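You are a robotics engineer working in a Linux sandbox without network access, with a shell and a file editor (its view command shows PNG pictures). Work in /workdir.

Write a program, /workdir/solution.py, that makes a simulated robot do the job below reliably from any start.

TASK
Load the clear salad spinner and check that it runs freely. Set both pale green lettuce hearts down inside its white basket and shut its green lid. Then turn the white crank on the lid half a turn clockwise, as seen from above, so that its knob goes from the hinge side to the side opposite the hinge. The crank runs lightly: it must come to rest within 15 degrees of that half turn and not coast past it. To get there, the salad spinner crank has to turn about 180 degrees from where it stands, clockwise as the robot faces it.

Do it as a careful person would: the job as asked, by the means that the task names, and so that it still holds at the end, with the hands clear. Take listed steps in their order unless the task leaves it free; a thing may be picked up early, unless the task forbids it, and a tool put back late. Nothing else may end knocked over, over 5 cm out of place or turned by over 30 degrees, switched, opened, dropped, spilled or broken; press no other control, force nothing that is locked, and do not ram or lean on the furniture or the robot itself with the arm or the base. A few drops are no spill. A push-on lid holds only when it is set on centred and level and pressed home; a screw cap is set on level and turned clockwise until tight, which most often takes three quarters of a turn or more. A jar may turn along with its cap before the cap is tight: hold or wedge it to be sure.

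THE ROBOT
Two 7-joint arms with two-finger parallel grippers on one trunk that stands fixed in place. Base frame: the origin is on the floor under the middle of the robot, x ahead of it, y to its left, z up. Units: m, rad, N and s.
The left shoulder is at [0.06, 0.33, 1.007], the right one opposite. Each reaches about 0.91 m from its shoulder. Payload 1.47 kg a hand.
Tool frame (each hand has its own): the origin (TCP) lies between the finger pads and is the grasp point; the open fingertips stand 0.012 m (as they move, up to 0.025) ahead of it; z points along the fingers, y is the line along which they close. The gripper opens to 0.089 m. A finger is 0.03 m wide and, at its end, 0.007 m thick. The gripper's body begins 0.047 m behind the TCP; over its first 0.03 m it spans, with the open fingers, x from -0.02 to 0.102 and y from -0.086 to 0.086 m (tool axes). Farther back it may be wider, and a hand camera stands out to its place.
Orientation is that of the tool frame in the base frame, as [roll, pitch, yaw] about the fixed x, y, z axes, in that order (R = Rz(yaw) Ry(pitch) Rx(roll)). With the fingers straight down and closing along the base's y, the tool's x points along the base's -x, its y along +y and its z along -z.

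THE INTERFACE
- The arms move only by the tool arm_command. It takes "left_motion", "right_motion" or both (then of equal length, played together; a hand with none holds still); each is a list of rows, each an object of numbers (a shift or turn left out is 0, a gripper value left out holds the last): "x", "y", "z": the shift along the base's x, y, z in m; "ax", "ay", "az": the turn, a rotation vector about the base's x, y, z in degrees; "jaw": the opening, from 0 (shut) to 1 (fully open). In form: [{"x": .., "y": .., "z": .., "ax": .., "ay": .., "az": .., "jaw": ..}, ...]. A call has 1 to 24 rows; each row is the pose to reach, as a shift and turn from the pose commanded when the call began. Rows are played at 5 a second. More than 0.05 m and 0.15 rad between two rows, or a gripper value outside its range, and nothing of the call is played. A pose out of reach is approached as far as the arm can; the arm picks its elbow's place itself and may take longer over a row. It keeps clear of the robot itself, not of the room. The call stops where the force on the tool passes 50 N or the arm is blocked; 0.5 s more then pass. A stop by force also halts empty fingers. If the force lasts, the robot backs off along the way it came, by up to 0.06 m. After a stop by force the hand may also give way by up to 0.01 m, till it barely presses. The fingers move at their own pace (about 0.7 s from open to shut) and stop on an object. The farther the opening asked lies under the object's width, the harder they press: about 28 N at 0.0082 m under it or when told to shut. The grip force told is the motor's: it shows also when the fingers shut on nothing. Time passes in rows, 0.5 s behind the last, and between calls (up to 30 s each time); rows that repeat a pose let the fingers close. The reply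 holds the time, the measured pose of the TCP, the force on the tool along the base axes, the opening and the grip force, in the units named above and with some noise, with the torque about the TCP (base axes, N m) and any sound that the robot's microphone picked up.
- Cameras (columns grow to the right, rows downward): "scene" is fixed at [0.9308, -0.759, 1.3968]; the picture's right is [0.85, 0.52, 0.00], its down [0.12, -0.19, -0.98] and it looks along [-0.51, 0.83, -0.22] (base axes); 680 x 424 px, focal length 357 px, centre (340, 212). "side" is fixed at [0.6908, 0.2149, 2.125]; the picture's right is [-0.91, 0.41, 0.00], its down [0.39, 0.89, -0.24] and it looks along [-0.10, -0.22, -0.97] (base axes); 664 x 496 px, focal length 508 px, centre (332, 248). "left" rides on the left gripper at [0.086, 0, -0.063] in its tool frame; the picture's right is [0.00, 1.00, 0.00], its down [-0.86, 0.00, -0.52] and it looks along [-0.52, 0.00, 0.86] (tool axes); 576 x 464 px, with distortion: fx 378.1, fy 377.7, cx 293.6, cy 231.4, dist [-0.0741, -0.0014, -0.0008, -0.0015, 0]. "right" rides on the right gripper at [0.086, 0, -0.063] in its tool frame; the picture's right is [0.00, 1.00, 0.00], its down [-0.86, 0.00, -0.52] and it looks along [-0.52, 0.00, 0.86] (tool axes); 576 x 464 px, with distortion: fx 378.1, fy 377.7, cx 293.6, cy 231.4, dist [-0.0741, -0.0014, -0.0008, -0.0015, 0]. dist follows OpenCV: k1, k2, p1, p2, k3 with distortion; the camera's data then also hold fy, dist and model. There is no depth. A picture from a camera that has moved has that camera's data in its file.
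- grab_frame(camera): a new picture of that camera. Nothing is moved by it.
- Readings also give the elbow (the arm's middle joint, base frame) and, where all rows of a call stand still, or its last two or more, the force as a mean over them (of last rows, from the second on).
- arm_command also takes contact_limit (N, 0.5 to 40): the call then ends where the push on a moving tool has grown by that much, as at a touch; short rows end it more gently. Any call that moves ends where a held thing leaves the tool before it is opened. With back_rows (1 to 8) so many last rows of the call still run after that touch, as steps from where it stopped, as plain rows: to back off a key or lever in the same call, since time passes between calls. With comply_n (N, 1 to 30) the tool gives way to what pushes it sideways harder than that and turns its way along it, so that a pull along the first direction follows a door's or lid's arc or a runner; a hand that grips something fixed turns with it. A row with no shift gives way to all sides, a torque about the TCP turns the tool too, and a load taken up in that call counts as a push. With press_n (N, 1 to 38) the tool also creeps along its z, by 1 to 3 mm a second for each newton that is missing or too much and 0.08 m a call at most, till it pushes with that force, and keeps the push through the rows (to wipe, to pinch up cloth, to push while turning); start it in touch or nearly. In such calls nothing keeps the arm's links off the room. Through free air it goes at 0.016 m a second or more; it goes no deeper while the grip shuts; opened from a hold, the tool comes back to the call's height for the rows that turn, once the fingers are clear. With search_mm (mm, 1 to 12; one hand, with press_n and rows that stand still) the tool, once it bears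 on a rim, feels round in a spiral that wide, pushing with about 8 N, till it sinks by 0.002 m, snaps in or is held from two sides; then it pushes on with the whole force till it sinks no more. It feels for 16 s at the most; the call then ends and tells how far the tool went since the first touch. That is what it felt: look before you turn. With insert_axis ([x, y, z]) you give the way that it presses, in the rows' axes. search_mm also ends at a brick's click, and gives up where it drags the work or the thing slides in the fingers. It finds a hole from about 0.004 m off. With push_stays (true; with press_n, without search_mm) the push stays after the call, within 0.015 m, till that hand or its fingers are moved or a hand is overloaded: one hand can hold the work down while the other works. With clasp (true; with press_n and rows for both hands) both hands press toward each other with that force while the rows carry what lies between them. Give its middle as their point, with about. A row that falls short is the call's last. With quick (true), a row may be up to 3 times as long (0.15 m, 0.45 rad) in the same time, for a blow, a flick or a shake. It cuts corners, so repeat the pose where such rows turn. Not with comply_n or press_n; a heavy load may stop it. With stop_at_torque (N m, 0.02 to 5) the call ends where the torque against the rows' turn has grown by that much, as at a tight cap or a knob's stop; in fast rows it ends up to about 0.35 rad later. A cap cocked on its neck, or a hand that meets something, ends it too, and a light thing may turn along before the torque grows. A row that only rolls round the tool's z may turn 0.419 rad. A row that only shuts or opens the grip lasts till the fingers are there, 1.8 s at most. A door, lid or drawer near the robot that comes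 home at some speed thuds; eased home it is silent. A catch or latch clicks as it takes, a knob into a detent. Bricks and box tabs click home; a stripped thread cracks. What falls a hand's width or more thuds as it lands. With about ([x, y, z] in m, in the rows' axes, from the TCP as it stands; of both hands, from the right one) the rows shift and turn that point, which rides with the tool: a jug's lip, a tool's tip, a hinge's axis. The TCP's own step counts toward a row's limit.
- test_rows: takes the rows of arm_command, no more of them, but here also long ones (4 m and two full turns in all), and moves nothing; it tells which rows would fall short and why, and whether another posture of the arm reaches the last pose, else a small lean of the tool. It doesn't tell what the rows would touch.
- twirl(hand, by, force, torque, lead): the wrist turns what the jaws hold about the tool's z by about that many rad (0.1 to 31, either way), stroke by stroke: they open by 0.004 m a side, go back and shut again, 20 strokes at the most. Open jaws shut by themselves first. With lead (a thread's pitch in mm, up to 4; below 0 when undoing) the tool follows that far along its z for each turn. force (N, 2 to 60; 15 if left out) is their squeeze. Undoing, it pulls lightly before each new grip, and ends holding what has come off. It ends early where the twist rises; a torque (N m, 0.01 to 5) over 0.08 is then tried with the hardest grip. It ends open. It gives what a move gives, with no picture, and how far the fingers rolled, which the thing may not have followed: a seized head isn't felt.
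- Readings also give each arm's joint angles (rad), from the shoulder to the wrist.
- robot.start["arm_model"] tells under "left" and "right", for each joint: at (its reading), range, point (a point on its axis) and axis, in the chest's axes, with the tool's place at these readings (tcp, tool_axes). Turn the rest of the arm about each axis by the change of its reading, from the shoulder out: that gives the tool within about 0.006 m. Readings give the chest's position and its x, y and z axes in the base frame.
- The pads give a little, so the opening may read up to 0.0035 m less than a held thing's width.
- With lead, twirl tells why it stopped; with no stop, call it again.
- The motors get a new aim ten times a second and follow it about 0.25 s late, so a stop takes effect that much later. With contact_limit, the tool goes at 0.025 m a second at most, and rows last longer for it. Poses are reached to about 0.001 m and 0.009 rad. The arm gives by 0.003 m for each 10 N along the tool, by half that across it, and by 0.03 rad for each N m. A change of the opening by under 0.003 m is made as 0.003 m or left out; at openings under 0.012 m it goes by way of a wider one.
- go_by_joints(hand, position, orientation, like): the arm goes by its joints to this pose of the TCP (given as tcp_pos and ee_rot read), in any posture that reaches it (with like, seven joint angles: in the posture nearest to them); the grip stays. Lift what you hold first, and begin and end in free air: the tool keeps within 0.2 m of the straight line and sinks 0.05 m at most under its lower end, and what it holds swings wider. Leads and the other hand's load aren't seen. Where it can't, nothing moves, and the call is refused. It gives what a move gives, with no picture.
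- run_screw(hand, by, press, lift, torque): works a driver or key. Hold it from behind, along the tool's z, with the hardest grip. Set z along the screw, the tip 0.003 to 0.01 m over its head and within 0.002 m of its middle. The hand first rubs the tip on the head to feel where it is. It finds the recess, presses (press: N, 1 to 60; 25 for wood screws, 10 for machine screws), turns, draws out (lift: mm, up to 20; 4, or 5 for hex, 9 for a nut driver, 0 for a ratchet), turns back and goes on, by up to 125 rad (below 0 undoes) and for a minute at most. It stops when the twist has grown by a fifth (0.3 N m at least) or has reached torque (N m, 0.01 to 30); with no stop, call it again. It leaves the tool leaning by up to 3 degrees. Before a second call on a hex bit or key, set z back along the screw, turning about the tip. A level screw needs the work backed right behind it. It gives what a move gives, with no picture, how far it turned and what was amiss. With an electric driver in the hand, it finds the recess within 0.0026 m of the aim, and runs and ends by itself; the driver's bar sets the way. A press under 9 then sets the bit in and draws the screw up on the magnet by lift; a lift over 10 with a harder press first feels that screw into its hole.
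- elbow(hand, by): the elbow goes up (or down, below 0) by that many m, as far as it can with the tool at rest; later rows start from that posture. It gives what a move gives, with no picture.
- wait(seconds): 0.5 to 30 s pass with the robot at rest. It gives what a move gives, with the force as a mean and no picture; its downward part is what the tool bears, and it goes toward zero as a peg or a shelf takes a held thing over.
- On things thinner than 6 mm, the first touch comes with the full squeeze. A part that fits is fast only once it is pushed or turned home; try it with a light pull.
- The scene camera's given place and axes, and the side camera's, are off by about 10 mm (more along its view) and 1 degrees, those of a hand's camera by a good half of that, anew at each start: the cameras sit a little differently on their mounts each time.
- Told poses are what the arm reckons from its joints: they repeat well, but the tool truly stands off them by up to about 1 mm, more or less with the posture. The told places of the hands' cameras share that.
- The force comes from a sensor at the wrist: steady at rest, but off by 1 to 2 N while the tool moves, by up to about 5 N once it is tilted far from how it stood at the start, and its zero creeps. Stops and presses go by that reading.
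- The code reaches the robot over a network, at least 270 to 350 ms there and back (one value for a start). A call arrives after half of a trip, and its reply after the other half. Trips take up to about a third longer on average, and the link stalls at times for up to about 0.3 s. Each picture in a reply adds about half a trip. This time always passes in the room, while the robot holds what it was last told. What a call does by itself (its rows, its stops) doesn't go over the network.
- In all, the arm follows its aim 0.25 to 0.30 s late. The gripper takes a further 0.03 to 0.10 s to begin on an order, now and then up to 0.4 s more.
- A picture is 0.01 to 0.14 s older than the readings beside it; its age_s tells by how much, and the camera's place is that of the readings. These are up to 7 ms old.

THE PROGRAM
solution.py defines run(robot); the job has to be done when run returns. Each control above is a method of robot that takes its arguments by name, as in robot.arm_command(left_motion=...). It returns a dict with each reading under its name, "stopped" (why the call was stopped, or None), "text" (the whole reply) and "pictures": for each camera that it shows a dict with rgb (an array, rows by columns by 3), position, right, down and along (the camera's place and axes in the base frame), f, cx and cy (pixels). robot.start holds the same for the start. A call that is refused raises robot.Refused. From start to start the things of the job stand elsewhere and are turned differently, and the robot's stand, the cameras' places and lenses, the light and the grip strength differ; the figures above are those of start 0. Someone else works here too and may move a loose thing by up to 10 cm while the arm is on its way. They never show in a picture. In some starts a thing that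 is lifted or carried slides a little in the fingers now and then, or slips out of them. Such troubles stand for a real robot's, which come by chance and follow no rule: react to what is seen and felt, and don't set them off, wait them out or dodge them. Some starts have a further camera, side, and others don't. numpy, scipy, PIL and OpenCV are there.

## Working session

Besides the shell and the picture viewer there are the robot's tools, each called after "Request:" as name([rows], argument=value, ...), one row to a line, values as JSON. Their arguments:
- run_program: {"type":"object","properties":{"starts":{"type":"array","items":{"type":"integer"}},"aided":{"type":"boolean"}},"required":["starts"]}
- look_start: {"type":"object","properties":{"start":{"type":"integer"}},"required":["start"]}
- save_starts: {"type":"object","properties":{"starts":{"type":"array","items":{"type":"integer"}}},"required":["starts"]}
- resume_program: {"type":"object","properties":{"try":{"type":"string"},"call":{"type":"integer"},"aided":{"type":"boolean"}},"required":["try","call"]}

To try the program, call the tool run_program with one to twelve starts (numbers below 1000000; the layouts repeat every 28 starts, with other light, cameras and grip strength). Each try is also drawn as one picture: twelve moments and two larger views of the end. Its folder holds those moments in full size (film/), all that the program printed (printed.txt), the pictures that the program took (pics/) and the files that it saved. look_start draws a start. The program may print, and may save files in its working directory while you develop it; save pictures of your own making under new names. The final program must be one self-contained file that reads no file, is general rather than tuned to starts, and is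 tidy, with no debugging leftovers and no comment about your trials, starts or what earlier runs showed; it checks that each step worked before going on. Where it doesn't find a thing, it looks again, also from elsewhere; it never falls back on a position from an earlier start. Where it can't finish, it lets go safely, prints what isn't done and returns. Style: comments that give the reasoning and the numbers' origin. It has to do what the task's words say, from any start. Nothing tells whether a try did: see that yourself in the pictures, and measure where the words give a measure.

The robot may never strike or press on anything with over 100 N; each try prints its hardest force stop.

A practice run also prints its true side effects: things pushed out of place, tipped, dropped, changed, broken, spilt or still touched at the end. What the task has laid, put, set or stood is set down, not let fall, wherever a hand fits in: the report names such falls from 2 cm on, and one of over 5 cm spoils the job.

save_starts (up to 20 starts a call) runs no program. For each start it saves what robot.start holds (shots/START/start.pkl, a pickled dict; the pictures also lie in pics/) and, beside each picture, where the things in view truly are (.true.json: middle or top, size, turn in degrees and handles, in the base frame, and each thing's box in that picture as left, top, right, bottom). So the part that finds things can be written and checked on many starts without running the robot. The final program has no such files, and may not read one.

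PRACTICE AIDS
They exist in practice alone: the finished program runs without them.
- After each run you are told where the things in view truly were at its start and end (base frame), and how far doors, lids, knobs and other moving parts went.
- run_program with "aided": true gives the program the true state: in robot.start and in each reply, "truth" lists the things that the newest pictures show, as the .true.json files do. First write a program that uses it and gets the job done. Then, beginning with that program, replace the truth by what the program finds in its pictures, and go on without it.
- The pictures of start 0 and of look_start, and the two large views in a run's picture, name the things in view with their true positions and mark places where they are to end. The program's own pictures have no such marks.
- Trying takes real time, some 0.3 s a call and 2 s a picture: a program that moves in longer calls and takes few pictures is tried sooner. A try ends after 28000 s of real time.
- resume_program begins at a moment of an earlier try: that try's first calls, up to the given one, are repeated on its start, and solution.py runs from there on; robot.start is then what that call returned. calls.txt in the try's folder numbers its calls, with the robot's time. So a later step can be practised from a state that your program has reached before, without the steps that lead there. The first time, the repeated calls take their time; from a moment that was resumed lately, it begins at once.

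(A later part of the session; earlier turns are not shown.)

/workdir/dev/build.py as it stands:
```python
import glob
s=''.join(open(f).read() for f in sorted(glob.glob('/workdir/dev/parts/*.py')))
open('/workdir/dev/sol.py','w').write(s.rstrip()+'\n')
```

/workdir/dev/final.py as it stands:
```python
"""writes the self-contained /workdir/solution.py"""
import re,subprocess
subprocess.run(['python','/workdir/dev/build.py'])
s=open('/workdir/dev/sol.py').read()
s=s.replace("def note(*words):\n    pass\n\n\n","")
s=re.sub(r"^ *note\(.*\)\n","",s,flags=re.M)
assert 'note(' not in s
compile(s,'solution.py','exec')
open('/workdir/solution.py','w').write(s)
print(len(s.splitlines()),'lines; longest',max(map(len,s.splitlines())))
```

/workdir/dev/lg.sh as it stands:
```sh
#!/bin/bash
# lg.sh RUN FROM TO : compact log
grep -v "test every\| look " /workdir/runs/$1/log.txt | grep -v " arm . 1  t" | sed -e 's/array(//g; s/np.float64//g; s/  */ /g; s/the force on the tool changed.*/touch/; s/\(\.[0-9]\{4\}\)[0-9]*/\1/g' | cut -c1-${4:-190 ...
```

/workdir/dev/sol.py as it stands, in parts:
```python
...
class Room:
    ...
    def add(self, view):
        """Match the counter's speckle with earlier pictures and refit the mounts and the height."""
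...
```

```bash
cd /workdir; dev/lg.sh 035_start6 55 175 175 | sed -e 's/ F \[[^]]*\]//'
```

```text
 # heart [ 0.545 -0.3932 0.9302] 0.0028 True 0.0008
 # grasp right [ 0.5438 -0.3919 0.9377 9.9027 -1.3917 -8. ] [ 0.5309 -0.39 1.0116 9.9027 -1.3917 -8. ] 0.0585 10 0
 # shaft [ 0.6226 0.0253 1.099 3.5663 11.3998 -15.6465] [ 0.6226 0.0253 0.959 -3.1965 7.1262 -15.6465]
89 arm R 3 t 164.0 p [0.5311, -0.3891, 1.0114] w 0.0587 0.0 e 1.3 q [-0.2, -0.1, 0.1, 2.1, 0.0, 1.0, 0.0]
 # still 1.0 1.0
91 arm R 8 {'contact_limit': 2.5} t 168.4 p [0.5439, -0.3913, 0.9376] w 0.0587 0.1 e 1.3 q [-0.2, -0.0, 0.0, 2.2, 0.0, 0.8, 0.0]
 # still 1.0 0.9442
98 wai R 0 {'seconds': 0.5} t 177.9 p [0.5439, -0.3913, 0.9381] w 0.0439 2.0 e 1.3 q [-0.2, -0.0, 0.0, 2.2, 0.0, 0.8, 0.0]
101 wai R 0 {'seconds': 0.5} t 182.5 p [0.5439, -0.3913, 0.9381] w 0.0436 4.1 e 1.3 q [-0.2, -0.0, 0.0, 2.2, 0.0, 0.8, 0.0]
102 arm R 4 t 184.2 p [0.5316, -0.3904, 1.0117] w 0.0436 4.8 e 1.3 q [-0.2, -0.1, 0.0, 2.1, -0.0, 1.0, 0.0]
103 arm R 16 t 189.2 p [0.6222, 0.0242, 1.0989] w 0.0713 0.0 e 1.21 q [0.4, 0.7, 0.3, 0.8, -0.1, 1.5, 0.9]
 # DEV DROP at 0.0370
106 arm R 14 t 194.5 p [0.3307, -0.3304, 1.3588] w 0.058 0.1 e 1.23 q [0.2, -0.9, -0.0, 1.9, -0.1, 1.4, 0.1]
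108 arm L 9 t 198.6 p [0.545, 0.0677, 1.2759] w 0.0889 0.0 e 1.3 q [0.5, -0.4, -0.0, 2.1, -2.2, 0.2, 2.2]
 # track [ 0.6494 0.0039 -1.0216 90.3024]
111 arm L 10 t 203.0 p [0.6129, 0.0248, 1.1259] w 0.0889 0.1 e 1.29 q [0.8, 0.1, -0.3, 1.7, 0.1, 0.8, -0.0]
 # inside [([ 0.6847, -0.0276, 0.9462]), (0.0027)), ([0.6659, 0.0618, 0.9462]), (0.0025))]
114 arm L 12 t 211.1 p [0.3311, 0.3282, 1.3599] w 0.0889 0.1 e 1.22 q [0.6, -0.9, -0.1, 1.9, -0.4, 1.5, 0.4]
 # grasp right [ 0.6772 -0.0177 0.9573 14.4631 -5.9007 28. ] [ 0.6473 -0.0055 1.0729 14.4631 -5.9007 28. ] 0.0644 10 -12
 # shaft [ 0.6355 0.0039 1.0997 8.8295 4.6947 28. ] [ 0.6355 0.0039 0.9597 8.8295 4.6947 28. ]
118 arm R 14 t 217.3 p [0.6466, -0.0051, 1.0721] w 0.0641 0.0 e 1.21 q [0.4, 0.7, 0.4, 0.9, -0.5, 1.5, 0.2]
119 arm R 12 {'contact_limit': 6} t 223.0 p [0.6771, -0.0178, 0.9595] w 0.0644 0.1 e 1.2 q [0.3, 0.7, 0.3, 1.1, -0.5, 1.2, 0.2]
126 wai R 0 {'seconds': 0.5} t 233.4 p [0.6777, -0.0172, 0.9587] w 0.0479 5.7 e 1.2 q [0.3, 0.7, 0.3, 1.1, -0.5, 1.2, 0.2]
127 arm R 2 t 234.8 p [0.669, -0.0148, 0.9862] w 0.0479 5.9 e 1.21 q [0.3, 0.7, 0.3, 1.1, -0.5, 1.2, 0.2]
128 arm R 3 t 236.2 p [0.6357, 0.0044, 0.9879] w 0.0479 5.9 e 1.23 q [0.2, 0.6, 0.4, 1.3, -0.3, 1.2, 0.2]
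129 arm R 2 {'contact_limit': 2} t 237.8 p [0.6358, 0.0032, 0.9705] w 0.0479 5.2 e 1.22 q [0.2, 0.6, 0.4, 1.3, -0.3, 1.1, 0.2]
130 arm R 12 {'contact_limit': 2} t 239.9 p [0.6362, 0.0037, 0.9635] w 0.0479 4.9 e 1.22 q [0.2, 0.6, 0.4, 1.3, -0.3, 1.1, 0.2] stopped in row 7 (right hand
 # landed 0.0038
132 arm R 10 t 244.2 p [0.6357, 0.0034, 1.0993] w 0.0576 0.1 e 1.2 q [0.3, 0.7, 0.4, 0.8, -0.3, 1.6, 0.1]
134 arm R 4 t 246.4 p [0.6136, -0.0166, 1.1263] w 0.0889 0.0 e 1.29 q [0.1, 0.2, 0.5, 1.6, -0.1, 0.8, 0.1]
 # inside [([0.6379, 0.0076, 0.9462]), 0.0029), ([0.6641, 0.06 , 0.9462]), 0.0028)]
137 arm R 13 t 252.1 p [0.331, -0.3292, 1.36] w 0.0889 0.1 e 1.23 q [-0.1, -0.9, 0.0, 1.9, 0.1, 1.4, -0.0]
139 arm L 9 t 255.4 p [0.5436, 0.0691, 1.2748] w 0.0889 0.1 e 1.25 q [-0.8, -0.7, 0.9, 2.3, -0.6, -0.5, 1.1]
 # track [ 0.6499 0.0051 -1.016 90.5472]
142 arm L 9 t 262.9 p [0.3291, 0.3302, 1.3602] w 0.0889 0.1 e 1.22 q [0.6, -0.9, -0.1, 1.9, -0.4, 1.5, 0.4]
 # grasp right [ 0.656 0.0465 0.9582 -5.721 31.8005 122. ] [ 0.6351 0.035 1.0758 -5.721 31.8005 122. ] 0.0688 30 -12
 # shaft [ 0.674 0.0257 1.1036 10.3452 18.1377 77. ] [ 0.674 0.0257 0.9636 10.3452 18.1377 77. ]
146 arm R 13 t 269.1 p [0.4875, -0.141, 1.2126] w 0.0688 0.1 e 1.3 q [0.3, -0.3, 0.0, 1.8, 0.2, 1.2, -0.8]
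147 arm R 12 t 272.6 p [0.636, 0.0354, 1.0746] w 0.0684 0.0 e 1.2 q [0.3, 0.7, 0.1, 0.9, 0.5, 1.4, -1.7]
148 arm R 12 {'contact_limit': 6} t 278.2 p [0.6545, 0.0439, 0.969] w 0.0684 0.0 e 1.19 q [0.3, 0.7, 0.2, 1.1, 0.5, 1.2, -1.9] stopped in row 12 (right ha
155 wai R 0 {'seconds': 0.5} t 289.0 p [0.6537, 0.045, 0.9696] w 0.05 0.9 e 1.19 q [0.3, 0.7, 0.2, 1.1, 0.5, 1.2, -1.9]
158 wai R 0 {'seconds': 0.5} t 293.6 p [0.6539, 0.0442, 0.97] w 0.049 2.6 e 1.19 q [0.3, 0.7, 0.2, 1.1, 0.5, 1.2, -1.9]
160 wai R 0 {'seconds': 0.5} t 296.2 p [0.6549, 0.0441, 0.9703] w 0.0472 8.1 e 1.19 q [0.3, 0.8, 0.2, 1.1, 0.5, 1.2, -1.9]
162 arm R 9 t 298.9 p [0.6601, 0.0367, 0.989] w 0.0436 0.1 e 1.2 q [0.4, 0.7, 0.1, 1.1, 0.4, 1.1, -1.5] stopped in row 4 (right hand): the held thing left t
164 arm R 7 t 302.5 p [0.6348, 0.035, 1.075] w 0.0536 0.2 e 1.21 q [0.3, 0.7, 0.2, 0.9, 0.4, 1.4, -1.7]
166 arm R 13 t 306.5 p [0.476, -0.1549, 1.2234] w 0.0536 0.0 e 1.3 q [0.2, -0.4, 0.1, 1.8, 0.2, 1.3, -0.7]
167 arm R 12 t 310.6 p [0.331, -0.33, 1.3601] w 0.0536 0.0 e 1.23 q [-0.1, -0.9, 0.0, 1.9, 0.1, 1.4, -0.1]
169 arm L 9 t 314.7 p [0.5438, 0.0717, 1.2756] w 0.0889 0.2 e 1.24 q [-0.9, -0.7, 0.9, 2.3, -0.7, -0.5, 1.2]
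 # track [ 0.6493 0.007 -1.5292 90.684 ]
172 arm L 10 t 319.6 p [0.6135, 0.0249, 1.1243] w 0.0889 0.1 e 1.29 q [0.5, 0.1, -0.0, 1.7, 0.0, 0.8, -0.0]
 # inside [([0.6486, 0.0549, 0.9462]), 0.0031), ([0.6372, 0.0016, 0.9462]), 0.0028)]
 # grasp left [ 0.6421 0.0481 0.9568 11.1145 11.5094 -44. ] [ 0.6191 0.0243 1.0722 11.1145 11.5094 -44. ] 0.0735 0 16
 # shaft [ 0.6638 0.0411 1.0996 13.7656 6.3884 -74. ] [ 0.6638 0.0411 0.9596 10.157 8.114 -74. ]
177 arm L 7 t 327.7 p [0.6193, 0.0259, 1.0736] w 0.0742 0.0 e 1.22 q [0.6, 0.6, -0.0, 1.0, -0.3, 1.5, -0.2]
178 arm L 13 {'contact_limit': 6} t 333.7 p [0.6408, 0.0438, 0.9604] w 0.0734 0.0 e 1.22 q [0.6, 0.6, -0.0, 1.3, -0.3, 1.2, -0.1] stopped in row 13 (left h
184 wai L 0 {'seconds': 0.5} t 342.1 p [0.6408, 0.0457, 0.9628] w 0.059 3.2 e 1.22 q [0.6, 0.6, -0.0, 1.3, -0.3, 1.2, -0.1]
187 wai L 0 {'seconds': 0.5} t 345.7 p [0.6408, 0.0454, 0.9627] w 0.0583 3.4 e 1.22 q [0.6, 0.6, -0.0, 1.3, -0.3, 1.2, -0.1]
189 wai L 0 {'seconds': 0.5} t 348.4 p [0.6408, 0.045, 0.9638] w 0.0569 8.8 e 1.22 q [0.6, 0.6, -0.0, 1.3, -0.3, 1.2, -0.1]
190 arm L 2 t 349.6 p [0.6358, 0.0437, 0.9827] w 0.0533 0.0 e 1.23 q [0.6, 0.6, -0.0, 1.3, -0.3, 1.3, -0.1] stopped in row 2 (left hand): the held thing le
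192 arm L 7 t 353.1 p [0.6194, 0.0245, 1.0716] w 0.0634 0.0 e 1.22 q [0.6, 0.6, -0.0, 1.0, -0.3, 1.5, -0.2]
194 arm L 13 t 357.0 p [0.3305, 0.3296, 1.3597] w 0.0634 0.0 e 1.22 q [0.5, -0.9, -0.1, 1.9, -0.4, 1.4, 0.3]
196 arm L 9 t 360.3 p [0.544, 0.0737, 1.2746] w 0.0889 0.1 e 1.26 q [-0.7, -0.7, 0.9, 2.3, -0.5, -0.5, 0.9]
 # track [ 0.649 0.0062 -1.3784 90.8421]
199 arm L 10 t 364.5 p [0.6119, 0.026, 1.1267] w 0.0889 0.0 e 1.29 q [0.4, 0.1, 0.1, 1.7, -0.0, 0.8, 0.0]
 # inside [([0.6305, 0.0558, 0.9462]), (0.0029)), ([ 0.6456, -0.0092, 0.9462]), (0.0028))]
 # grasp left [ 0.6238 0.0419 0.9577 10.6296 12.9619 -22. ] [ 0.6018 0.0152 1.0726 10.6296 12.9619 -22. ] 0.0705 5 16
 # shaft [ 0.6176 0.0232 1.1027 5.9886 3.064 -7. ] [ 0.6176 0.0232 0.9627 0.7312 5.9553 -7. ]
204 arm L 6 t 372.8 p [0.6022, 0.0151, 1.0722] w 0.0709 0.1 e 1.22 q [0.6, 0.6, 0.1, 1.0, -0.3, 1.6, 0.3]
205 arm L 12 {'contact_limit': 6} t 378.7 p [0.6236, 0.0397, 0.9693] w 0.0713 0.8 e 1.23 q [0.5, 0.5, 0.0, 1.3, -0.3, 1.3, 0.3] stopped in row 12 (left hand)
207 wai L 0 {'seconds': 0.5} t 381.1 p [0.6224, 0.039, 0.9702] w 0.0688 1.6 e 1.23 q [0.5, 0.5, 0.1, 1.3, -0.3, 1.3, 0.3]
210 wai L 0 {'seconds': 0.5} t 385.5 p [0.6228, 0.0395, 0.9707] w 0.0662 1.4 e 1.23 q [0.5, 0.5, 0.0, 1.3, -0.3, 1.3, 0.3]
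212 wai L 0 {'seconds': 0.5} t 388.4 p [0.6224, 0.0403, 0.9715] w 0.0644 2.4 e 1.23 q [0.5, 0.5, 0.0, 1.3, -0.3, 1.3, 0.3]
215 wai L 0 {'seconds': 0.5} t 393.6 p [0.6222, 0.0405, 0.9727] w 0.0619 0.3 e 1.23 q [0.5, 0.5, 0.0, 1.3, -0.3, 1.3, 0.3]
216 wai L 0 {'seconds': 0.5} t 394.9 p [0.6221, 0.0405, 0.9727] w 0.0619 1.5 e 1.23 q [0.5, 0.5, 0.0, 1.3, -0.3, 1.3, 0.3]
217 wai L 0 {'seconds': 0.5} t 396.2 p [0.6221, 0.0404, 0.9727] w 0.0619 0.9 e 1.23 q [0.5, 0.5, 0.0, 1.3, -0.3, 1.3, 0.3]
219 wai L 0 {'seconds': 0.5} t 398.6 p [0.6224, 0.0403, 0.9735] w 0.0587 1.5 e 1.23 q [0.6, 0.5, 0.0, 1.3, -0.3, 1.3, 0.3]
222 wai L 0 {'seconds': 0.5} t 402.9 p [0.6224, 0.0404, 0.974] w 0.0576 1.3 e 1.23 q [0.5, 0.5, 0.0, 1.3, -0.3, 1.3, 0.3]
224 wai L 0 {'seconds': 0.5} t 405.5 p [0.623, 0.0407, 0.975] w 0.0544 1.5 e 1.23 q [0.5, 0.5, 0.0, 1.3, -0.3, 1.3, 0.3]
228 wai L 0 {'seconds': 0.5} t 411.9 p [0.6234, 0.0406, 0.9775] w 0.049 1.4 e 1.23 q [0.5, 0.5, 0.0, 1.3, -0.3, 1.3, 0.3]
233 wai L 0 {'seconds': 0.5} t 419.7 p [0.6233, 0.0409, 0.9798] w 0.0403 0.9 e 1.23 q [0.6, 0.5, 0.0, 1.3, -0.4, 1.3, 0.3]
236 wai L 0 {'seconds': 0.5} t 424.0 p [0.6231, 0.0407, 0.9803] w 0.0389 1.3 e 1.23 q [0.6, 0.5, 0.0, 1.3, -0.3, 1.3, 0.3]
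238 wai L 0 {'seconds': 0.5} t 426.7 p [0.6239, 0.0409, 0.981] w 0.0364 3.9 e 1.23 q [0.6, 0.5, 0.0, 1.3, -0.3, 1.3, 0.3]
241 wai L 0 {'seconds': 0.5} t 431.7 p [0.6238, 0.0411, 0.9823] w 0.0346 0.6 e 1.23 q [0.6, 0.5, 0.0, 1.3, -0.3, 1.3, 0.3]
242 wai L 0 {'seconds': 0.5} t 433.0 p [0.6238, 0.0411, 0.9823] w 0.0346 0.5 e 1.23 q [0.6, 0.5, 0.0, 1.3, -0.3, 1.3, 0.3]
243 wai L 0 {'seconds': 0.5} t 434.3 p [0.6238, 0.0411, 0.9823] w 0.0346 0.8 e 1.23 q [0.6, 0.5, 0.0, 1.3, -0.3, 1.3, 0.3]
245 wai L 0 {'seconds': 0.5} t 437.3 p [0.624, 0.0411, 0.9827] w 0.0324 2.1 e 1.23 q [0.6, 0.5, 0.0, 1.3, -0.4, 1.3, 0.3]
248 wai L 0 {'seconds': 0.5} t 441.8 p [0.6244, 0.0408, 0.9834] w 0.0299 1.6 e 1.23 q [0.6, 0.5, 0.0, 1.3, -0.4, 1.3, 0.3]
250 arm L 7 t 445.4 p [0.5991, 0.0137, 1.0595] w 0.0396 0.0 e 1.23 q [0.6, 0.5, 0.1, 1.1, -0.3, 1.5, 0.3]
252 arm L 13 t 449.4 p [0.3308, 0.3292, 1.3598] w 0.0396 0.1 e 1.22 q [0.5, -0.9, -0.1, 1.9, -0.3, 1.4, 0.3]
254 arm L 9 t 452.7 p [0.5432, 0.0726, 1.2745] w 0.0886 0.0 e 1.26 q [-0.7, -0.6, 0.9, 2.3, -0.5, -0.5, 0.9]
 # track [ 0.6491 0.0066 -1.5156 91.1381]
257 arm L 10 t 457.2 p [0.6136, 0.0263, 1.1259] w 0.0886 0.0 e 1.29 q [0.4, 0.1, 0.1, 1.7, -0.0, 0.8, 0.0]
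 # inside [([0.624 , 0.0425, 0.9462]), 0.0031), ([ 0.6497, -0.0093, 0.9462]), 0.0029)]
260 arm L 12 t 464.7 p [0.33, 0.33, 1.3595] w 0.0886 0.1 e 1.23 q [0.2, -0.9, -0.0, 1.9, -0.2, 1.4, 0.1]
 # grasp right [ 0.6231 0.0338 0.9567 1.2543 11.9343 -6. ] [ 0.6205 0.009 1.0741 1.2543 11.9343 -6. ] 0.0687 0 12
 # shaft [ 0.614 0.0207 1.0983 -0.9022 14.8159 9. ] [ 0.614 0.0207 0.9583 -6.8157 11.0701 9. ]
264 arm R 14 t 471.3 p [0.6207, 0.0084, 1.0757] w 0.0684 0.1 e 1.21 q [0.2, 0.7, 0.6, 0.9, -0.2, 1.5, 0.7]
265 arm R 13 {'contact_limit': 6} t 477.4 p [0.6236, 0.0321, 0.9612] w 0.0684 0.0 e 1.21 q [0.2, 0.7, 0.5, 1.2, -0.2, 1.2, 0.8] stopped in row 13 (right ha
270 wai R 0 {'seconds': 0.5} t 485.6 p [0.6227, 0.0341, 0.9625] w 0.0562 1.2 e 1.21 q [0.2, 0.7, 0.5, 1.2, -0.2, 1.2, 0.7]
273 wai R 0 {'seconds': 0.5} t 490.1 p [0.623, 0.0337, 0.9615] w 0.0551 1.9 e 1.21 q [0.2, 0.7, 0.5, 1.2, -0.2, 1.2, 0.7]
275 wai R 0 {'seconds': 0.5} t 492.7 p [0.6228, 0.0338, 0.9626] w 0.0533 7.3 e 1.21 q [0.2, 0.7, 0.5, 1.2, -0.2, 1.2, 0.7]
276 arm R 2 t 494.1 p [0.6219, 0.0278, 0.9841] w 0.05 0.0 e 1.21 q [0.2, 0.7, 0.5, 1.2, -0.2, 1.2, 0.7] stopped in row 2 (right hand): the held thing left t
278 arm R 7 t 497.8 p [0.6205, 0.0089, 1.0745] w 0.0601 0.0 e 1.21 q [0.2, 0.6, 0.5, 0.9, -0.2, 1.5, 0.7]
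280 arm R 14 t 502.0 p [0.3297, -0.3303, 1.3598] w 0.0601 0.0 e 1.23 q [-0.1, -0.9, 0.0, 1.9, 0.1, 1.4, -0.1]
282 arm L 9 t 505.1 p [0.5448, 0.0721, 1.2732] w 0.0886 0.1 e 1.27 q [-0.6, -0.5, 0.9, 2.4, -0.1, -0.4, 0.5]
 # track [ 0.6488 0.0066 -1.5158 91.35 ]
285 arm L 10 t 509.6 p [0.6126, 0.0266, 1.126] w 0.0886 0.0 e 1.29 q [0.0, 0.1, 0.5, 1.7, -0.1, 0.8, 0.1]
 # inside [([0.6135, 0.0337, 0.9462]), (0.0029)), ([ 0.6588, -0.0132, 0.9462]), (0.0028))]
288 arm L 12 t 518.2 p [0.3309, 0.3297, 1.3603] w 0.0886 0.1 e 1.23 q [-0.1, -0.9, 0.0, 1.9, 0.1, 1.4, -0.1]
 # grasp right [ 0.6147 0.0289 0.9599 -4.9747 20.0063 28. ] [ 0.6249 -0.0121 1.0722 -4.9747 20.0063 28. ] 0.0650 5 20
 # shaft [ 0.6126 0.0116 1.1022 -0.531 13.7518 28. ] [ 0.6126 0.0116 0.9622 -5.6337 10.5954 28. ]
292 arm R 14 t 524.7 p [0.6261, -0.0126, 1.074] w 0.0648 0.0 e 1.21 q [0.2, 0.7, 0.4, 0.9, 0.1, 1.5, -0.0]
293 arm R 13 {'contact_limit': 6} t 530.5 p [0.6144, 0.0282, 0.9609] w 0.0652 0.0 e 1.21 q [0.2, 0.6, 0.4, 1.3, 0.1, 1.2, -0.0]
299 wai R 0 {'seconds': 0.5} t 540.0 p [0.6144, 0.0288, 0.9604] w 0.0526 6.6 e 1.21 q [0.2, 0.6, 0.4, 1.3, 0.1, 1.2, -0.0]
300 arm R 2 t 541.3 p [0.6165, 0.0187, 0.9858] w 0.0526 6.0 e 1.22 q [0.2, 0.6, 0.4, 1.2, 0.1, 1.3, -0.0]
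301 arm R 2 t 542.6 p [0.613, 0.0109, 0.9896] w 0.0526 6.7 e 1.2 q [0.3, 0.7, 0.3, 1.1, 0.0, 1.4, 0.0]
302 arm R 2 {'contact_limit': 2} t 544.1 p [0.6123, 0.0121, 0.9749] w 0.0526 6.1 e 1.21 q [0.3, 0.7, 0.3, 1.1, 0.0, 1.4, 0.0]
303 arm R 13 {'contact_limit': 2} t 546.7 p [0.6127, 0.012, 0.9624] w 0.0526 5.9 e 1.2 q [0.3, 0.7, 0.3, 1.2, 0.0, 1.3, 0.0] stopped in row 9 (right hand): t
 # landed 0.0001
305 arm R 10 t 551.0 p [0.6128, 0.0116, 1.1031] w 0.0623 0.1 e 1.2 q [0.3, 0.7, 0.3, 0.8, 0.0, 1.6, 0.1]
307 arm R 4 t 553.4 p [0.6123, -0.0149, 1.125] w 0.0886 0.0 e 1.29 q [0.3, 0.1, 0.3, 1.6, -0.1, 0.8, 0.0]
```

```bash
cd /workdir; sed -i 's/^DIST=.*/DIST=(0.13,0.3)/' dev/dropsolution.py; cp dev/dropsolution.py solution.py
```

```text
(no output)
```

Request:
run_program(starts=[0,4,7,11,15,20])

```text
start 0: the program ran to its end; ended at 553 s after 306 calls; force stops 0; side effects: lettuce heart on the floor; lettuce heart was dropped, not set down; picture: runs/036_start0/film.png
truly, at the start (base frame, m): lettuce heart middle [0.534, 0.386, 0.932], turned -85.0 degrees; salad spinner basket inside top [0.65, -0.05, 0.926], turned -90.0 degrees; lettuce heart middle [0.631, -0.226, 0.93], turned 162.0 degrees; salad spinner lid middle [0.782, -0.05, 1.172], turned to 90.0 degrees (shut 0.0, open 100.0); salad spinner crank middle [0.808, -0.05, 1.137], turned to -90.0 degrees (shut 0.0, open 360.0)
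truly, at the end (base frame, m): lettuce heart middle [-0.749, 0.365, 0.02], turned 133.0 degrees; salad spinner basket inside top [0.65, -0.05, 0.926], turned -86.0 degrees; lettuce heart middle [0.651, -0.013, 0.946], turned 153.0 degrees; salad spinner lid middle [0.783, -0.05, 1.172], turned to 90.0 degrees (shut 0.0, open 100.0); salad spinner crank middle [0.808, -0.05, 1.137], turned to -90.0 degrees (shut 0.0, open 360.0)
truly, parts that move: salad spinner lid turns from 0 (shut) to 100 (open) degrees: 90 at the start, 90 to 90 on the way, 90 at the end; salad spinner crank turns from 0 (shut) to 360 (open) degrees: -90 at the start, -90 to -90 on the way, -90 at the end; salad spinner basket turns from 0 (shut) to 360 (open) degrees: -0 at the start, -4.3 to -0 on the way, -4.2 at the end; peninsula top drawer slides from 0 (shut) to 408 (open) mm: 0 at the start, 0 to 0 on the way, 0 at the end; dumpling press lever turns from 0 (shut) to 105 (open) degrees: 105 at the start, 105 to 105 on the way, 105 at the end; coffee mill crank turns from 0 (shut) to 360 (open) degrees: 0 at the start, 0 to 0 on the way, 0 at the end; coffee mill drawer slides from 0 (shut) to 75 (open) mm: 0 at the start, 0 to 0 on the way, 0 at the end; peninsula third drawer slides from 0 (shut) to 408 (open) mm: 0 at the start, 0 to 0 on the way, 0 at the end
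Trying again: dev drop
Trying again: dev drop
Trying again: a lettuce heart was not found
Trying again: a lettuce heart was not found
Stopped: a lettuce heart was not found.
Not done: set both lettuce hearts down in the basket; shut the lid; turn the crank.

start 4: the program ran to its end; ended at 329 s after 187 calls; force stops 0; side effects: none; picture: runs/036_start4/film.png
truly, at the start (base frame, m): lettuce heart middle [0.643, 0.357, 0.932], turned -23.0 degrees; salad spinner basket inside top [0.65, 0.0, 0.926], turned -90.0 degrees; lettuce heart middle [0.532, -0.425, 0.93], turned 130.0 degrees; salad spinner lid middle [0.782, 0.0, 1.172], turned to 90.0 degrees (shut 0.0, open 100.0); salad spinner crank middle [0.808, 0.0, 1.137], turned to -90.0 degrees (shut 0.0, open 360.0)
truly, at the end (base frame, m): lettuce heart middle [0.634, 0.028, 0.948], turned 6.0 degrees; salad spinner basket inside top [0.65, 0.0, 0.926], turned -88.0 degrees; lettuce heart middle [0.672, -0.035, 0.945], turned 142.0 degrees; salad spinner lid middle [0.782, 0.0, 1.172], turned to 89.9 degrees (shut 0.0, open 100.0); salad spinner crank middle [0.808, 0.0, 1.137], turned to -90.0 degrees (shut 0.0, open 360.0)
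truly, parts that move: salad spinner lid turns from 0 (shut) to 100 (open) degrees: 90 at the start, 89.9 to 90 on the way, 89.9 at the end; salad spinner crank turns from 0 (shut) to 360 (open) degrees: -90 at the start, -90 to -90 on the way, -90 at the end; salad spinner basket turns from 0 (shut) to 360 (open) degrees: -0 at the start, -1.7 to -0 on the way, -1.7 at the end; coffee mill crank turns from 0 (shut) to 360 (open) degrees: 0 at the start, 0 to 0 on the way, 0 at the end; coffee mill drawer slides from 0 (shut) to 75 (open) mm: 0 at the start, 0 to 0 on the way, 0 at the end; dumpling press lever turns from 0 (shut) to 105 (open) degrees: 105 at the start, 105 to 105 on the way, 105 at the end; peninsula top drawer slides from 0 (shut) to 408 (open) mm: 0 at the start, 0 to 0 on the way, 0 at the end
Trying again: dev drop
Trying again: dev drop
Done: both hearts are in the basket, the lid is shut and the crank has made half a turn.

start 7: the program ran to its end; ended at 354 s after 196 calls; force stops 0; side effects: none; picture: runs/036_start7/film.png
truly, at the start (base frame, m): lettuce heart middle [0.694, 0.339, 0.932], turned -10.0 degrees; salad spinner basket inside top [0.65, -0.1, 0.926], turned -90.0 degrees; lettuce heart middle [0.558, -0.368, 0.93], turned 138.0 degrees; salad spinner lid middle [0.782, -0.1, 1.172], turned to 90.0 degrees (shut 0.0, open 100.0); salad spinner crank middle [0.808, -0.1, 1.137], turned to -90.0 degrees (shut 0.0, open 360.0)
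truly, at the end (base frame, m): lettuce heart middle [0.67, -0.119, 0.948], turned -13.0 degrees; salad spinner basket inside top [0.65, -0.1, 0.926], turned -91.0 degrees; lettuce heart middle [0.662, -0.056, 0.945], turned 110.0 degrees; salad spinner lid middle [0.783, -0.1, 1.172], turned to 90.0 degrees (shut 0.0, open 100.0); salad spinner crank middle [0.808, -0.1, 1.137], turned to -90.0 degrees (shut 0.0, open 360.0)
truly, parts that move: salad spinner lid turns from 0 (shut) to 100 (open) degrees: 90 at the start, 90 to 90 on the way, 90 at the end; salad spinner crank turns from 0 (shut) to 360 (open) degrees: -90 at the start, -90 to -90 on the way, -90 at the end; salad spinner basket turns from 0 (shut) to 360 (open) degrees: -0 at the start, -0 to 5.8 on the way, 1.2 at the end; coffee mill crank turns from 0 (shut) to 360 (open) degrees: 0 at the start, 0 to 0 on the way, 0 at the end; coffee mill drawer slides from 0 (shut) to 75 (open) mm: 0 at the start, 0 to 0 on the way, 0 at the end; dumpling press lever turns from 0 (shut) to 105 (open) degrees: 105 at the start, 105 to 105 on the way, 105 at the end; peninsula top drawer slides from 0 (shut) to 408 (open) mm: 0 at the start, 0 to 0 on the way, 0 at the end; peninsula third drawer slides from 0 (shut) to 408 (open) mm: 0 at the start, 0 to 0 on the way, 0 at the end
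Trying again: dev drop
Trying again: dev drop
Done: both hearts are in the basket, the lid is shut and the crank has made half a turn.

start 11: the program ran to its end; ended at 508 s after 303 calls; force stops 0; side effects: lettuce heart is still touched; lettuce heart was dropped, not set down; picture: runs/036_start11/film.png
truly, at the start (base frame, m): lettuce heart middle [0.582, 0.491, 0.932], turned -110.0 degrees; salad spinner basket inside top [0.65, 0.05, 0.926], turned -90.0 degrees; lettuce heart middle [0.534, -0.342, 0.93], turned 67.0 degrees; salad spinner lid middle [0.782, 0.05, 1.172], turned to 90.0 degrees (shut 0.0, open 100.0); salad spinner crank middle [0.808, 0.05, 1.137], turned to -90.0 degrees (shut 0.0, open 360.0); salad spinner basket middle [0.65, 0.05, 0.958], turned to -0.0 degrees (shut 0.0, open 360.0); salad spinner middle [0.656, 0.05, 0.975], turned -90.0 degrees
truly, at the end (base frame, m): lettuce heart middle [0.076, 0.105, 0.159], turned -146.0 degrees; salad spinner basket inside top [0.65, 0.05, 0.926], turned -89.0 degrees; lettuce heart middle [0.666, 0.027, 0.946], turned 78.0 degrees; salad spinner lid middle [0.783, 0.05, 1.172], turned to 90.0 degrees (shut 0.0, open 100.0); salad spinner crank middle [0.808, 0.05, 1.137], turned to -90.0 degrees (shut 0.0, open 360.0)
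truly, parts that move: salad spinner lid turns from 0 (shut) to 100 (open) degrees: 90 at the start, 90 to 90 on the way, 90 at the end; salad spinner crank turns from 0 (shut) to 360 (open) degrees: -90 at the start, -90 to -90 on the way, -90 at the end; salad spinner basket turns from 0 (shut) to 360 (open) degrees: -0 at the start, -0.9 to -0 on the way, -0.9 at the end; dumpling press lever turns from 0 (shut) to 105 (open) degrees: 105 at the start, 105 to 105 on the way, 105 at the end; peninsula top drawer slides from 0 (shut) to 408 (open) mm: 0 at the start, 0 to 0 on the way, 0 at the end; peninsula third drawer slides from 0 (shut) to 408 (open) mm: 0 at the start, 0 to 0 on the way, 0 at the end; coffee mill drawer slides from 0 (shut) to 75 (open) mm: 0 at the start, 0 to 0 on the way, 0 at the end; coffee mill crank turns from 0 (shut) to 360 (open) degrees: 0 at the start, 0 to 0 on the way, 0 at the end
Trying again: dev drop
Trying again: dev drop
Trying again: a lettuce heart was not found
Trying again: a lettuce heart was not found
Stopped: a lettuce heart was not found.
Not done: set both lettuce hearts down in the basket; shut the lid; turn the crank.

start 15: the program ran to its end; ended at 663 s after 409 calls; force stops 0; side effects: lettuce heart on the floor; lettuce heart was dropped, not set down; picture: runs/036_start15/film.png
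truly, at the start (base frame, m): lettuce heart middle [0.518, 0.346, 0.932], turned -132.0 degrees; salad spinner basket inside top [0.65, -0.05, 0.926], turned -90.0 degrees; lettuce heart middle [0.612, -0.398, 0.93], turned -3.0 degrees; salad spinner lid middle [0.782, -0.05, 1.172], turned to 90.0 degrees (shut 0.0, open 100.0); salad spinner crank middle [0.808, -0.05, 1.137], turned to -90.0 degrees (shut 0.0, open 360.0)
truly, at the end (base frame, m): lettuce heart middle [0.247, -0.381, 0.022], turned -78.0 degrees; salad spinner basket inside top [0.65, -0.05, 0.926], turned -90.0 degrees; lettuce heart middle [0.62, -0.039, 0.946], turned 29.0 degrees; salad spinner lid middle [0.783, -0.05, 1.172], turned to 90.0 degrees (shut 0.0, open 100.0); salad spinner crank middle [0.808, -0.05, 1.137], turned to -90.0 degrees (shut 0.0, open 360.0)
truly, parts that move: salad spinner lid turns from 0 (shut) to 100 (open) degrees: 90 at the start, 90 to 90 on the way, 90 at the end; salad spinner crank turns from 0 (shut) to 360 (open) degrees: -90 at the start, -90 to -90 on the way, -90 at the end; salad spinner basket turns from 0 (shut) to 360 (open) degrees: -0 at the start, -0 to -0 on the way, -0 at the end; peninsula top drawer slides from 0 (shut) to 408 (open) mm: 0 at the start, 0 to 0 on the way, 0 at the end; peninsula third drawer slides from 0 (shut) to 408 (open) mm: 0 at the start, 0 to 0 on the way, 0 at the end; coffee mill drawer slides from 0 (shut) to 75 (open) mm: 0 at the start, 0 to 0 on the way, 0 at the end; coffee mill crank turns from 0 (shut) to 360 (open) degrees: 0 at the start, 0 to 0 on the way, 0 at the end; dumpling press lever turns from 0 (shut) to 105 (open) degrees: 105 at the start, 105 to 105 on the way, 105 at the end
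Trying again: dev drop
Trying again: a lettuce heart was not found
Trying again: a lettuce heart was not found
Trying again: the right arm found no way to a pose
Trying again: a lettuce heart was not found
Trying again: a lettuce heart was not found
Stopped: a lettuce heart was not found.
Not done: set both lettuce hearts down in the basket; shut the lid; turn the crank.

start 20: the program ran to its end; ended at 397 s after 226 calls; force stops 0; side effects: none; picture: runs/036_start20/film.png
truly, at the start (base frame, m): lettuce heart middle [0.701, -0.172, 0.932], turned 154.0 degrees; salad spinner basket inside top [0.46, -0.46, 0.926], turned -135.0 degrees; lettuce heart middle [0.178, -0.6, 0.93], turned -100.0 degrees; salad spinner lid middle [0.553, -0.553, 1.172], turned to 90.0 degrees (shut 0.0, open 100.0); salad spinner crank middle [0.572, -0.572, 1.137], turned to -90.0 degrees (shut 0.0, open 360.0); salad spinner basket middle [0.46, -0.46, 0.958], turned to -0.0 degrees (shut 0.0, open 360.0); salad spinner middle [0.464, -0.464, 0.975], turned -135.0 degrees
truly, at the end (base frame, m): lettuce heart middle [0.418, -0.456, 0.938], turned -154.0 degrees; salad spinner basket inside top [0.46, -0.46, 0.926], turned -135.0 degrees; lettuce heart middle [0.493, -0.459, 0.946], turned -137.0 degrees; salad spinner lid middle [0.553, -0.554, 1.172], turned to 90.0 degrees (shut 0.0, open 100.0); salad spinner crank middle [0.571, -0.572, 1.137], turned to -90.0 degrees (shut 0.0, open 360.0); salad spinner basket middle [0.46, -0.46, 0.958], turned to 0.0 degrees (shut 0.0, open 360.0); salad spinner middle [0.464, -0.464, 0.975], turned -135.0 degrees
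truly, parts that move: salad spinner lid turns from 0 (shut) to 100 (open) degrees: 90 at the start, 90 to 90 on the way, 90 at the end; salad spinner crank turns from 0 (shut) to 360 (open) degrees: -90 at the start, -90 to -90 on the way, -90 at the end; salad spinner basket turns from 0 (shut) to 360 (open) degrees: -0 at the start, -0 to 0.1 on the way, 0 at the end; coffee mill crank turns from 0 (shut) to 360 (open) degrees: 0 at the start, 0 to 0 on the way, 0 at the end; dumpling press lever turns from 0 (shut) to 105 (open) degrees: 105 at the start, 105 to 105 on the way, 105 at the end; peninsula top drawer slides from 0 (shut) to 408 (open) mm: 0 at the start, 0 to 0 on the way, 0 at the end; peninsula third drawer slides from 0 (shut) to 408 (open) mm: 0 at the start, 0 to 0 on the way, 0 at the end; coffee mill drawer slides from 0 (shut) to 75 (open) mm: 0 at the start, 0 to 0 on the way, 0 at the end
Trying again: dev drop
Trying again: dev drop
Done: both hearts are in the basket, the lid is shut and the crank has made half a turn.
```

```bash
cd /workdir; for s in 0 4 7 11 15 20; do echo == $s; grep -B4 "DEV DROP" runs/036_start$s/log.txt | grep -v "test every\| wai \| arm . *1 " | sed -e 's/array(//g; s/np.float64//g; s/  */ /g; s/\(\.[0-9]\{4\}\)[0-9]*/\1/g; s/ e [0-9.]* q \[[^]]*\]//; s/ F \[[^]]*\]//' | cut -c1-150; grep "# shaft\|# heart" runs/036_start$s/log.txt | sed -e 's/array(//g; s/np.float64//g; s/  */ /g; s/\(\.[0-9]\{4\}\)[0-9]*/\1/g' | cut -c1-80; done
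```

```text
== 0
41 arm L 4 t 81.6 p [0.5324, 0.3747, 1.0099] w 0.0496 3.9
42 arm L 6 t 83.8 p [0.5778, 0.2248, 1.0678] w 0.0708 0.1 heard: thud
 # DEV DROP at 0.2802
--
128 arm L 4 t 227.6 p [0.5852, 0.2671, 1.0108] w 0.0492 4.5
129 arm L 3 t 229.1 p [0.5969, 0.1933, 1.0468] w 0.0712 0.1
 # DEV DROP at 0.2503
 # heart [0.531 0.3894 0.9299] 0.0026 True 0.0012
 # shaft [ 0.6673 -0.0755 1.0963 18.4515 -11.9781 57.6271] [ 0.6673 -0.0755 0.95
 # heart [ 0.6311 -0.226 0.93 ] 0.0029 True 0.0049
 # shaft [ 0.655 -0.0179 1.103 0.7732 21.6787 145.0667] [ 0.655 -0.0179 0.963 -5
 # heart [0.5827 0.2534 0.9301] 0.0026 True 0.0014
 # shaft [ 0.6391 -0.0788 1.096 4.7618 -24.0142 -92.742 ] [ 0.6391 -0.0788 0.956
== 4
39 arm R 4 t 76.4 p [0.523, -0.411, 1.0128] w 0.0444 6.8
40 arm R 12 t 79.8 p [0.6015, -0.1105, 1.099] w 0.0715 0.2 heard: thud
 # DEV DROP at 0.1239
--
125 arm R 4 t 216.4 p [0.556, -0.1687, 0.9974] w 0.0439 3.4
126 arm R 7 t 219.7 p [0.5594, -0.113, 1.1028] w 0.0713 0.0 heard: thud
 # DEV DROP at 0.1440
 # heart [ 0.5322 -0.4223 0.9317] 0.0028 True 0.0020
 # shaft [ 0.6361 0.0257 1.0986 7.5729 9.4554 -15.6307] [ 0.6361 0.0257 0.9586 1
 # heart [0.6396 0.3562 0.9317] 0.0026 True 0.0009
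 # shaft [ 0.6356 0.0236 1.0979 8.5256 2.0576 -14.1299] [ 0.6356 0.0236 0.9579 1
 # heart [ 0.6083 -0.1486 0.9317] 0.0027 True 0.0003
 # shaft [ 0.6684 -0.0296 1.1027 21.0659 -16.6533 -30.8826] [ 0.6684 -0.0296 0.9
 # heart [ 0.6345 -0.1666 0.9317] 0.0028 True 0.0039
 # shaft [ 0.6695 -0.0284 1.0992 22.672 -20.6547 -45.8944] [ 0.6695 -0.0284 0.95
== 7
38 arm R 4 t 78.2 p [0.5463, -0.3562, 1.01] w 0.0448 4.7
 # DEV DROP at 0.2551
--
131 arm R 4 t 238.6 p [0.6131, -0.2958, 1.0108] w 0.0502 4.4
 # DEV DROP at 0.1996
 # heart [ 0.5564 -0.3671 0.9293] 0.0028 True 0.0026
 # shaft [ 0.6224 -0.0899 1.0963 -1.151 -1.9894 -53.6069] [ 0.6224 -0.0899 0.956
 # heart [0.6903 0.3371 0.9297] 0.0026 True 0.0005
 # shaft [ 0.6668 -0.1157 1.094 23.7062 -12.3974 -20.6648] [ 0.6668 -0.1157 0.95
 # heart [ 0.6135 -0.3107 0.9296] 0.0027 True 0.0016
 # shaft [ 0.6582 -0.0631 1.0959 9.6769 7.0963 -53.7467] [ 0.6582 -0.0631 0.9559
 # heart [ 0.5255 -0.348 0.9296] 0.0029 True 0.0014
 # shaft [ 0.6578 -0.0627 1.0955 9.671 7.1044 -53.6987] [ 0.6578 -0.0627 0.9555 
== 11
41 arm L 4 t 76.1 p [0.5761, 0.4827, 1.0108] w 0.0493 7.4
42 arm L 7 t 78.4 p [0.6004, 0.2887, 1.0858] w 0.0713 0.0 heard: thud
 # DEV DROP at 0.2402
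--
131 arm L 4 t 223.9 p [0.5813, 0.2571, 0.9952] w 0.0443 7.1
132 arm L 6 t 225.9 p [0.5351, 0.184, 1.0856] w 0.0713 0.1 heard: thud
 # DEV DROP at 0.1767
 # heart [0.5814 0.495 0.9307] 0.0026 True 0.0043
 # shaft [ 0.6309 0.038 1.0967 2.9961 -3.504 79.9399] [ 0.6309 0.038 0.9567 -5.9
 # heart [ 0.5362 -0.3406 0.9306] 0.0028 True 0.0019
 # shaft [ 0.6664 0.0313 1.0978 17.0381 5.4043 77.9992] [ 0.6664 0.0313 0.9578 5
 # heart [0.5987 0.2058 0.9307] 0.0024 True 0.0031
 # shaft [ 0.6234 0.0399 1.1001 -9.1151 -23.3026 -145.2377] [ 0.6234 0.0399 0.96
== 15
41 arm L 4 t 79.2 p [0.5078, 0.3412, 1.0106] w 0.0488 3.4
42 arm L 10 t 82.1 p [0.5839, 0.0885, 1.0963] w 0.0708 0.2 heard: thud
 # DEV DROP at 0.1520
 # heart [0.5195 0.35 0.9304] 0.0026 True 0.0007
 # shaft [ 0.6287 -0.0627 1.0966 8.7849 -12.2447 -2.5472] [ 0.6287 -0.0627 0.956
 # heart [ 0.613 -0.3991 0.9304] 0.0028 True 0.0013
 # shaft [ 0.6208 -0.0421 1.097 -0.8139 6.3242 25.6064] [ 0.6208 -0.0421 0.957 -
== 20
71 arm R 4 t 133.6 p [0.6926, -0.1685, 1.0109] w 0.0497 5.6
72 arm R 9 t 136.9 p [0.5369, -0.344, 1.097] w 0.0715 0.1 heard: thud
 # DEV DROP at 0.1382
--
164 arm R 4 t 289.5 p [0.571, -0.2931, 1.0058] w 0.0516 5.7
 # DEV DROP at 0.1931
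 # heart [ 0.7048 -0.1749 0.9305] 0.0027 True 0.0022
 # shaft [ 0.4601 -0.4313 1.0968 4.4488 4.0259 -47.8566] [ 0.4601 -0.4313 0.9568
 # heart [ 0.1754 -0.6035 0.9303] 0.0029 True 0.0051
 # shaft [ 0.4912 -0.4582 1.0974 4.0263 -4.4485 -137.8517] [ 0.4912 -0.4582 0.95
 # heart [ 0.5356 -0.2984 0.9304] 0.0026 True 0.0039
 # shaft [ 0.4255 -0.4467 1.1014 -15.612 -0.5156 -48.3028] [ 0.4255 -0.4467 0.96
 # heart [ 0.6111 -0.2787 0.9304] 0.0026 True 0.0029
 # shaft [ 0.4222 -0.4537 1.0968 -5.401 10.7158 26.7489] [ 0.4222 -0.4537 0.9568
```

View /workdir/runs/036_start15/film.png

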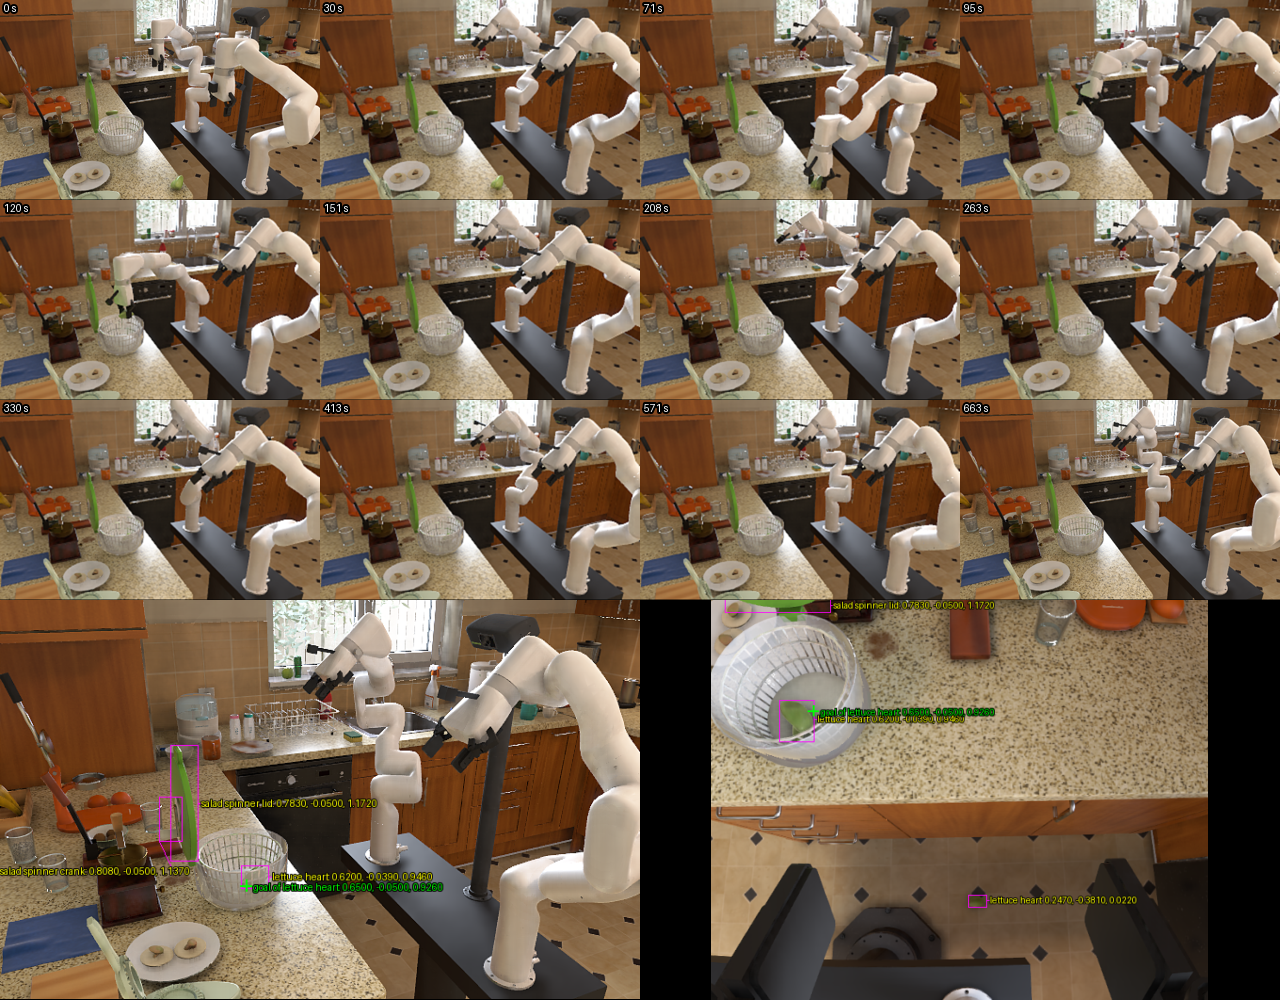

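```bash
cd /workdir; python dev/final.py; wc -l solution.py; awk 'length>120{print FNR": "length}' solution.py; grep -n "note(\|open(\|import \|print(" solution.py; grep -n -i "trial\|start [0-9]\|earlier run\|debug\|truth" solution.py; python - <<'E'
import ast,re
s=open('/workdir/solution.py').read(); t=ast.parse(s)
names=set()
for n in ast.walk(t):
    if isinstance(n,(ast.FunctionDef,ast.ClassDef)): names.add(n.name)
for n in t.body:
    if isinstance(n,ast.Assign):
        for x in ast.walk(n.targets[0]):
            if isinstance(x,ast.Name): names.add(x.id)
    if isinstance(n,(ast.Import,ast.ImportFrom)):
        for a in n.names: names.add(a.asname or a.name)
print('unused:',[n for n in names if len(re.findall(r'\b'+n+r'\b',s))<2 and not n.startswith('__')])
for f in ast.walk(t):
    if isinstance(f,ast.FunctionDef):
        st={x.id for x in ast.walk(f) if isinstance(x,ast.Name) and isinstance(x.ctx,ast.Store)}|{a.arg for a in f.args.args}
        ld={x.id for x in ast.walk(f) if isinstance(x,ast.Name) and isinstance(x.ctx,ast.Load)}
        if st-ld-{'_','self'}: print(f.name,st-ld-{'_','self'})
E
cp solution.py dev/good_v3.py
```

```text
1527 lines; longest 120
1527 solution.py
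2:import contextlib
3:import itertools
4:from collections import namedtuple
6:import cv2
7:import numpy as np
8:from scipy.ndimage import distance_transform_edt, map_coordinates
9:from scipy.optimize import least_squares
10:from scipy.spatial.transform import Rotation
1042:                print(f'A heart stays as it fell into the basket: {trouble}.')
1056:                print('Trying again:', trouble)
1521:        print(f'Stopped: {trouble}.')
1525:        print(f'The hands could not be taken home: {trouble}.')
1526:    print(f'Not done: {"; ".join(job.undone)}.' if job.undone else
unused: ['HEART_LENGTH']
```

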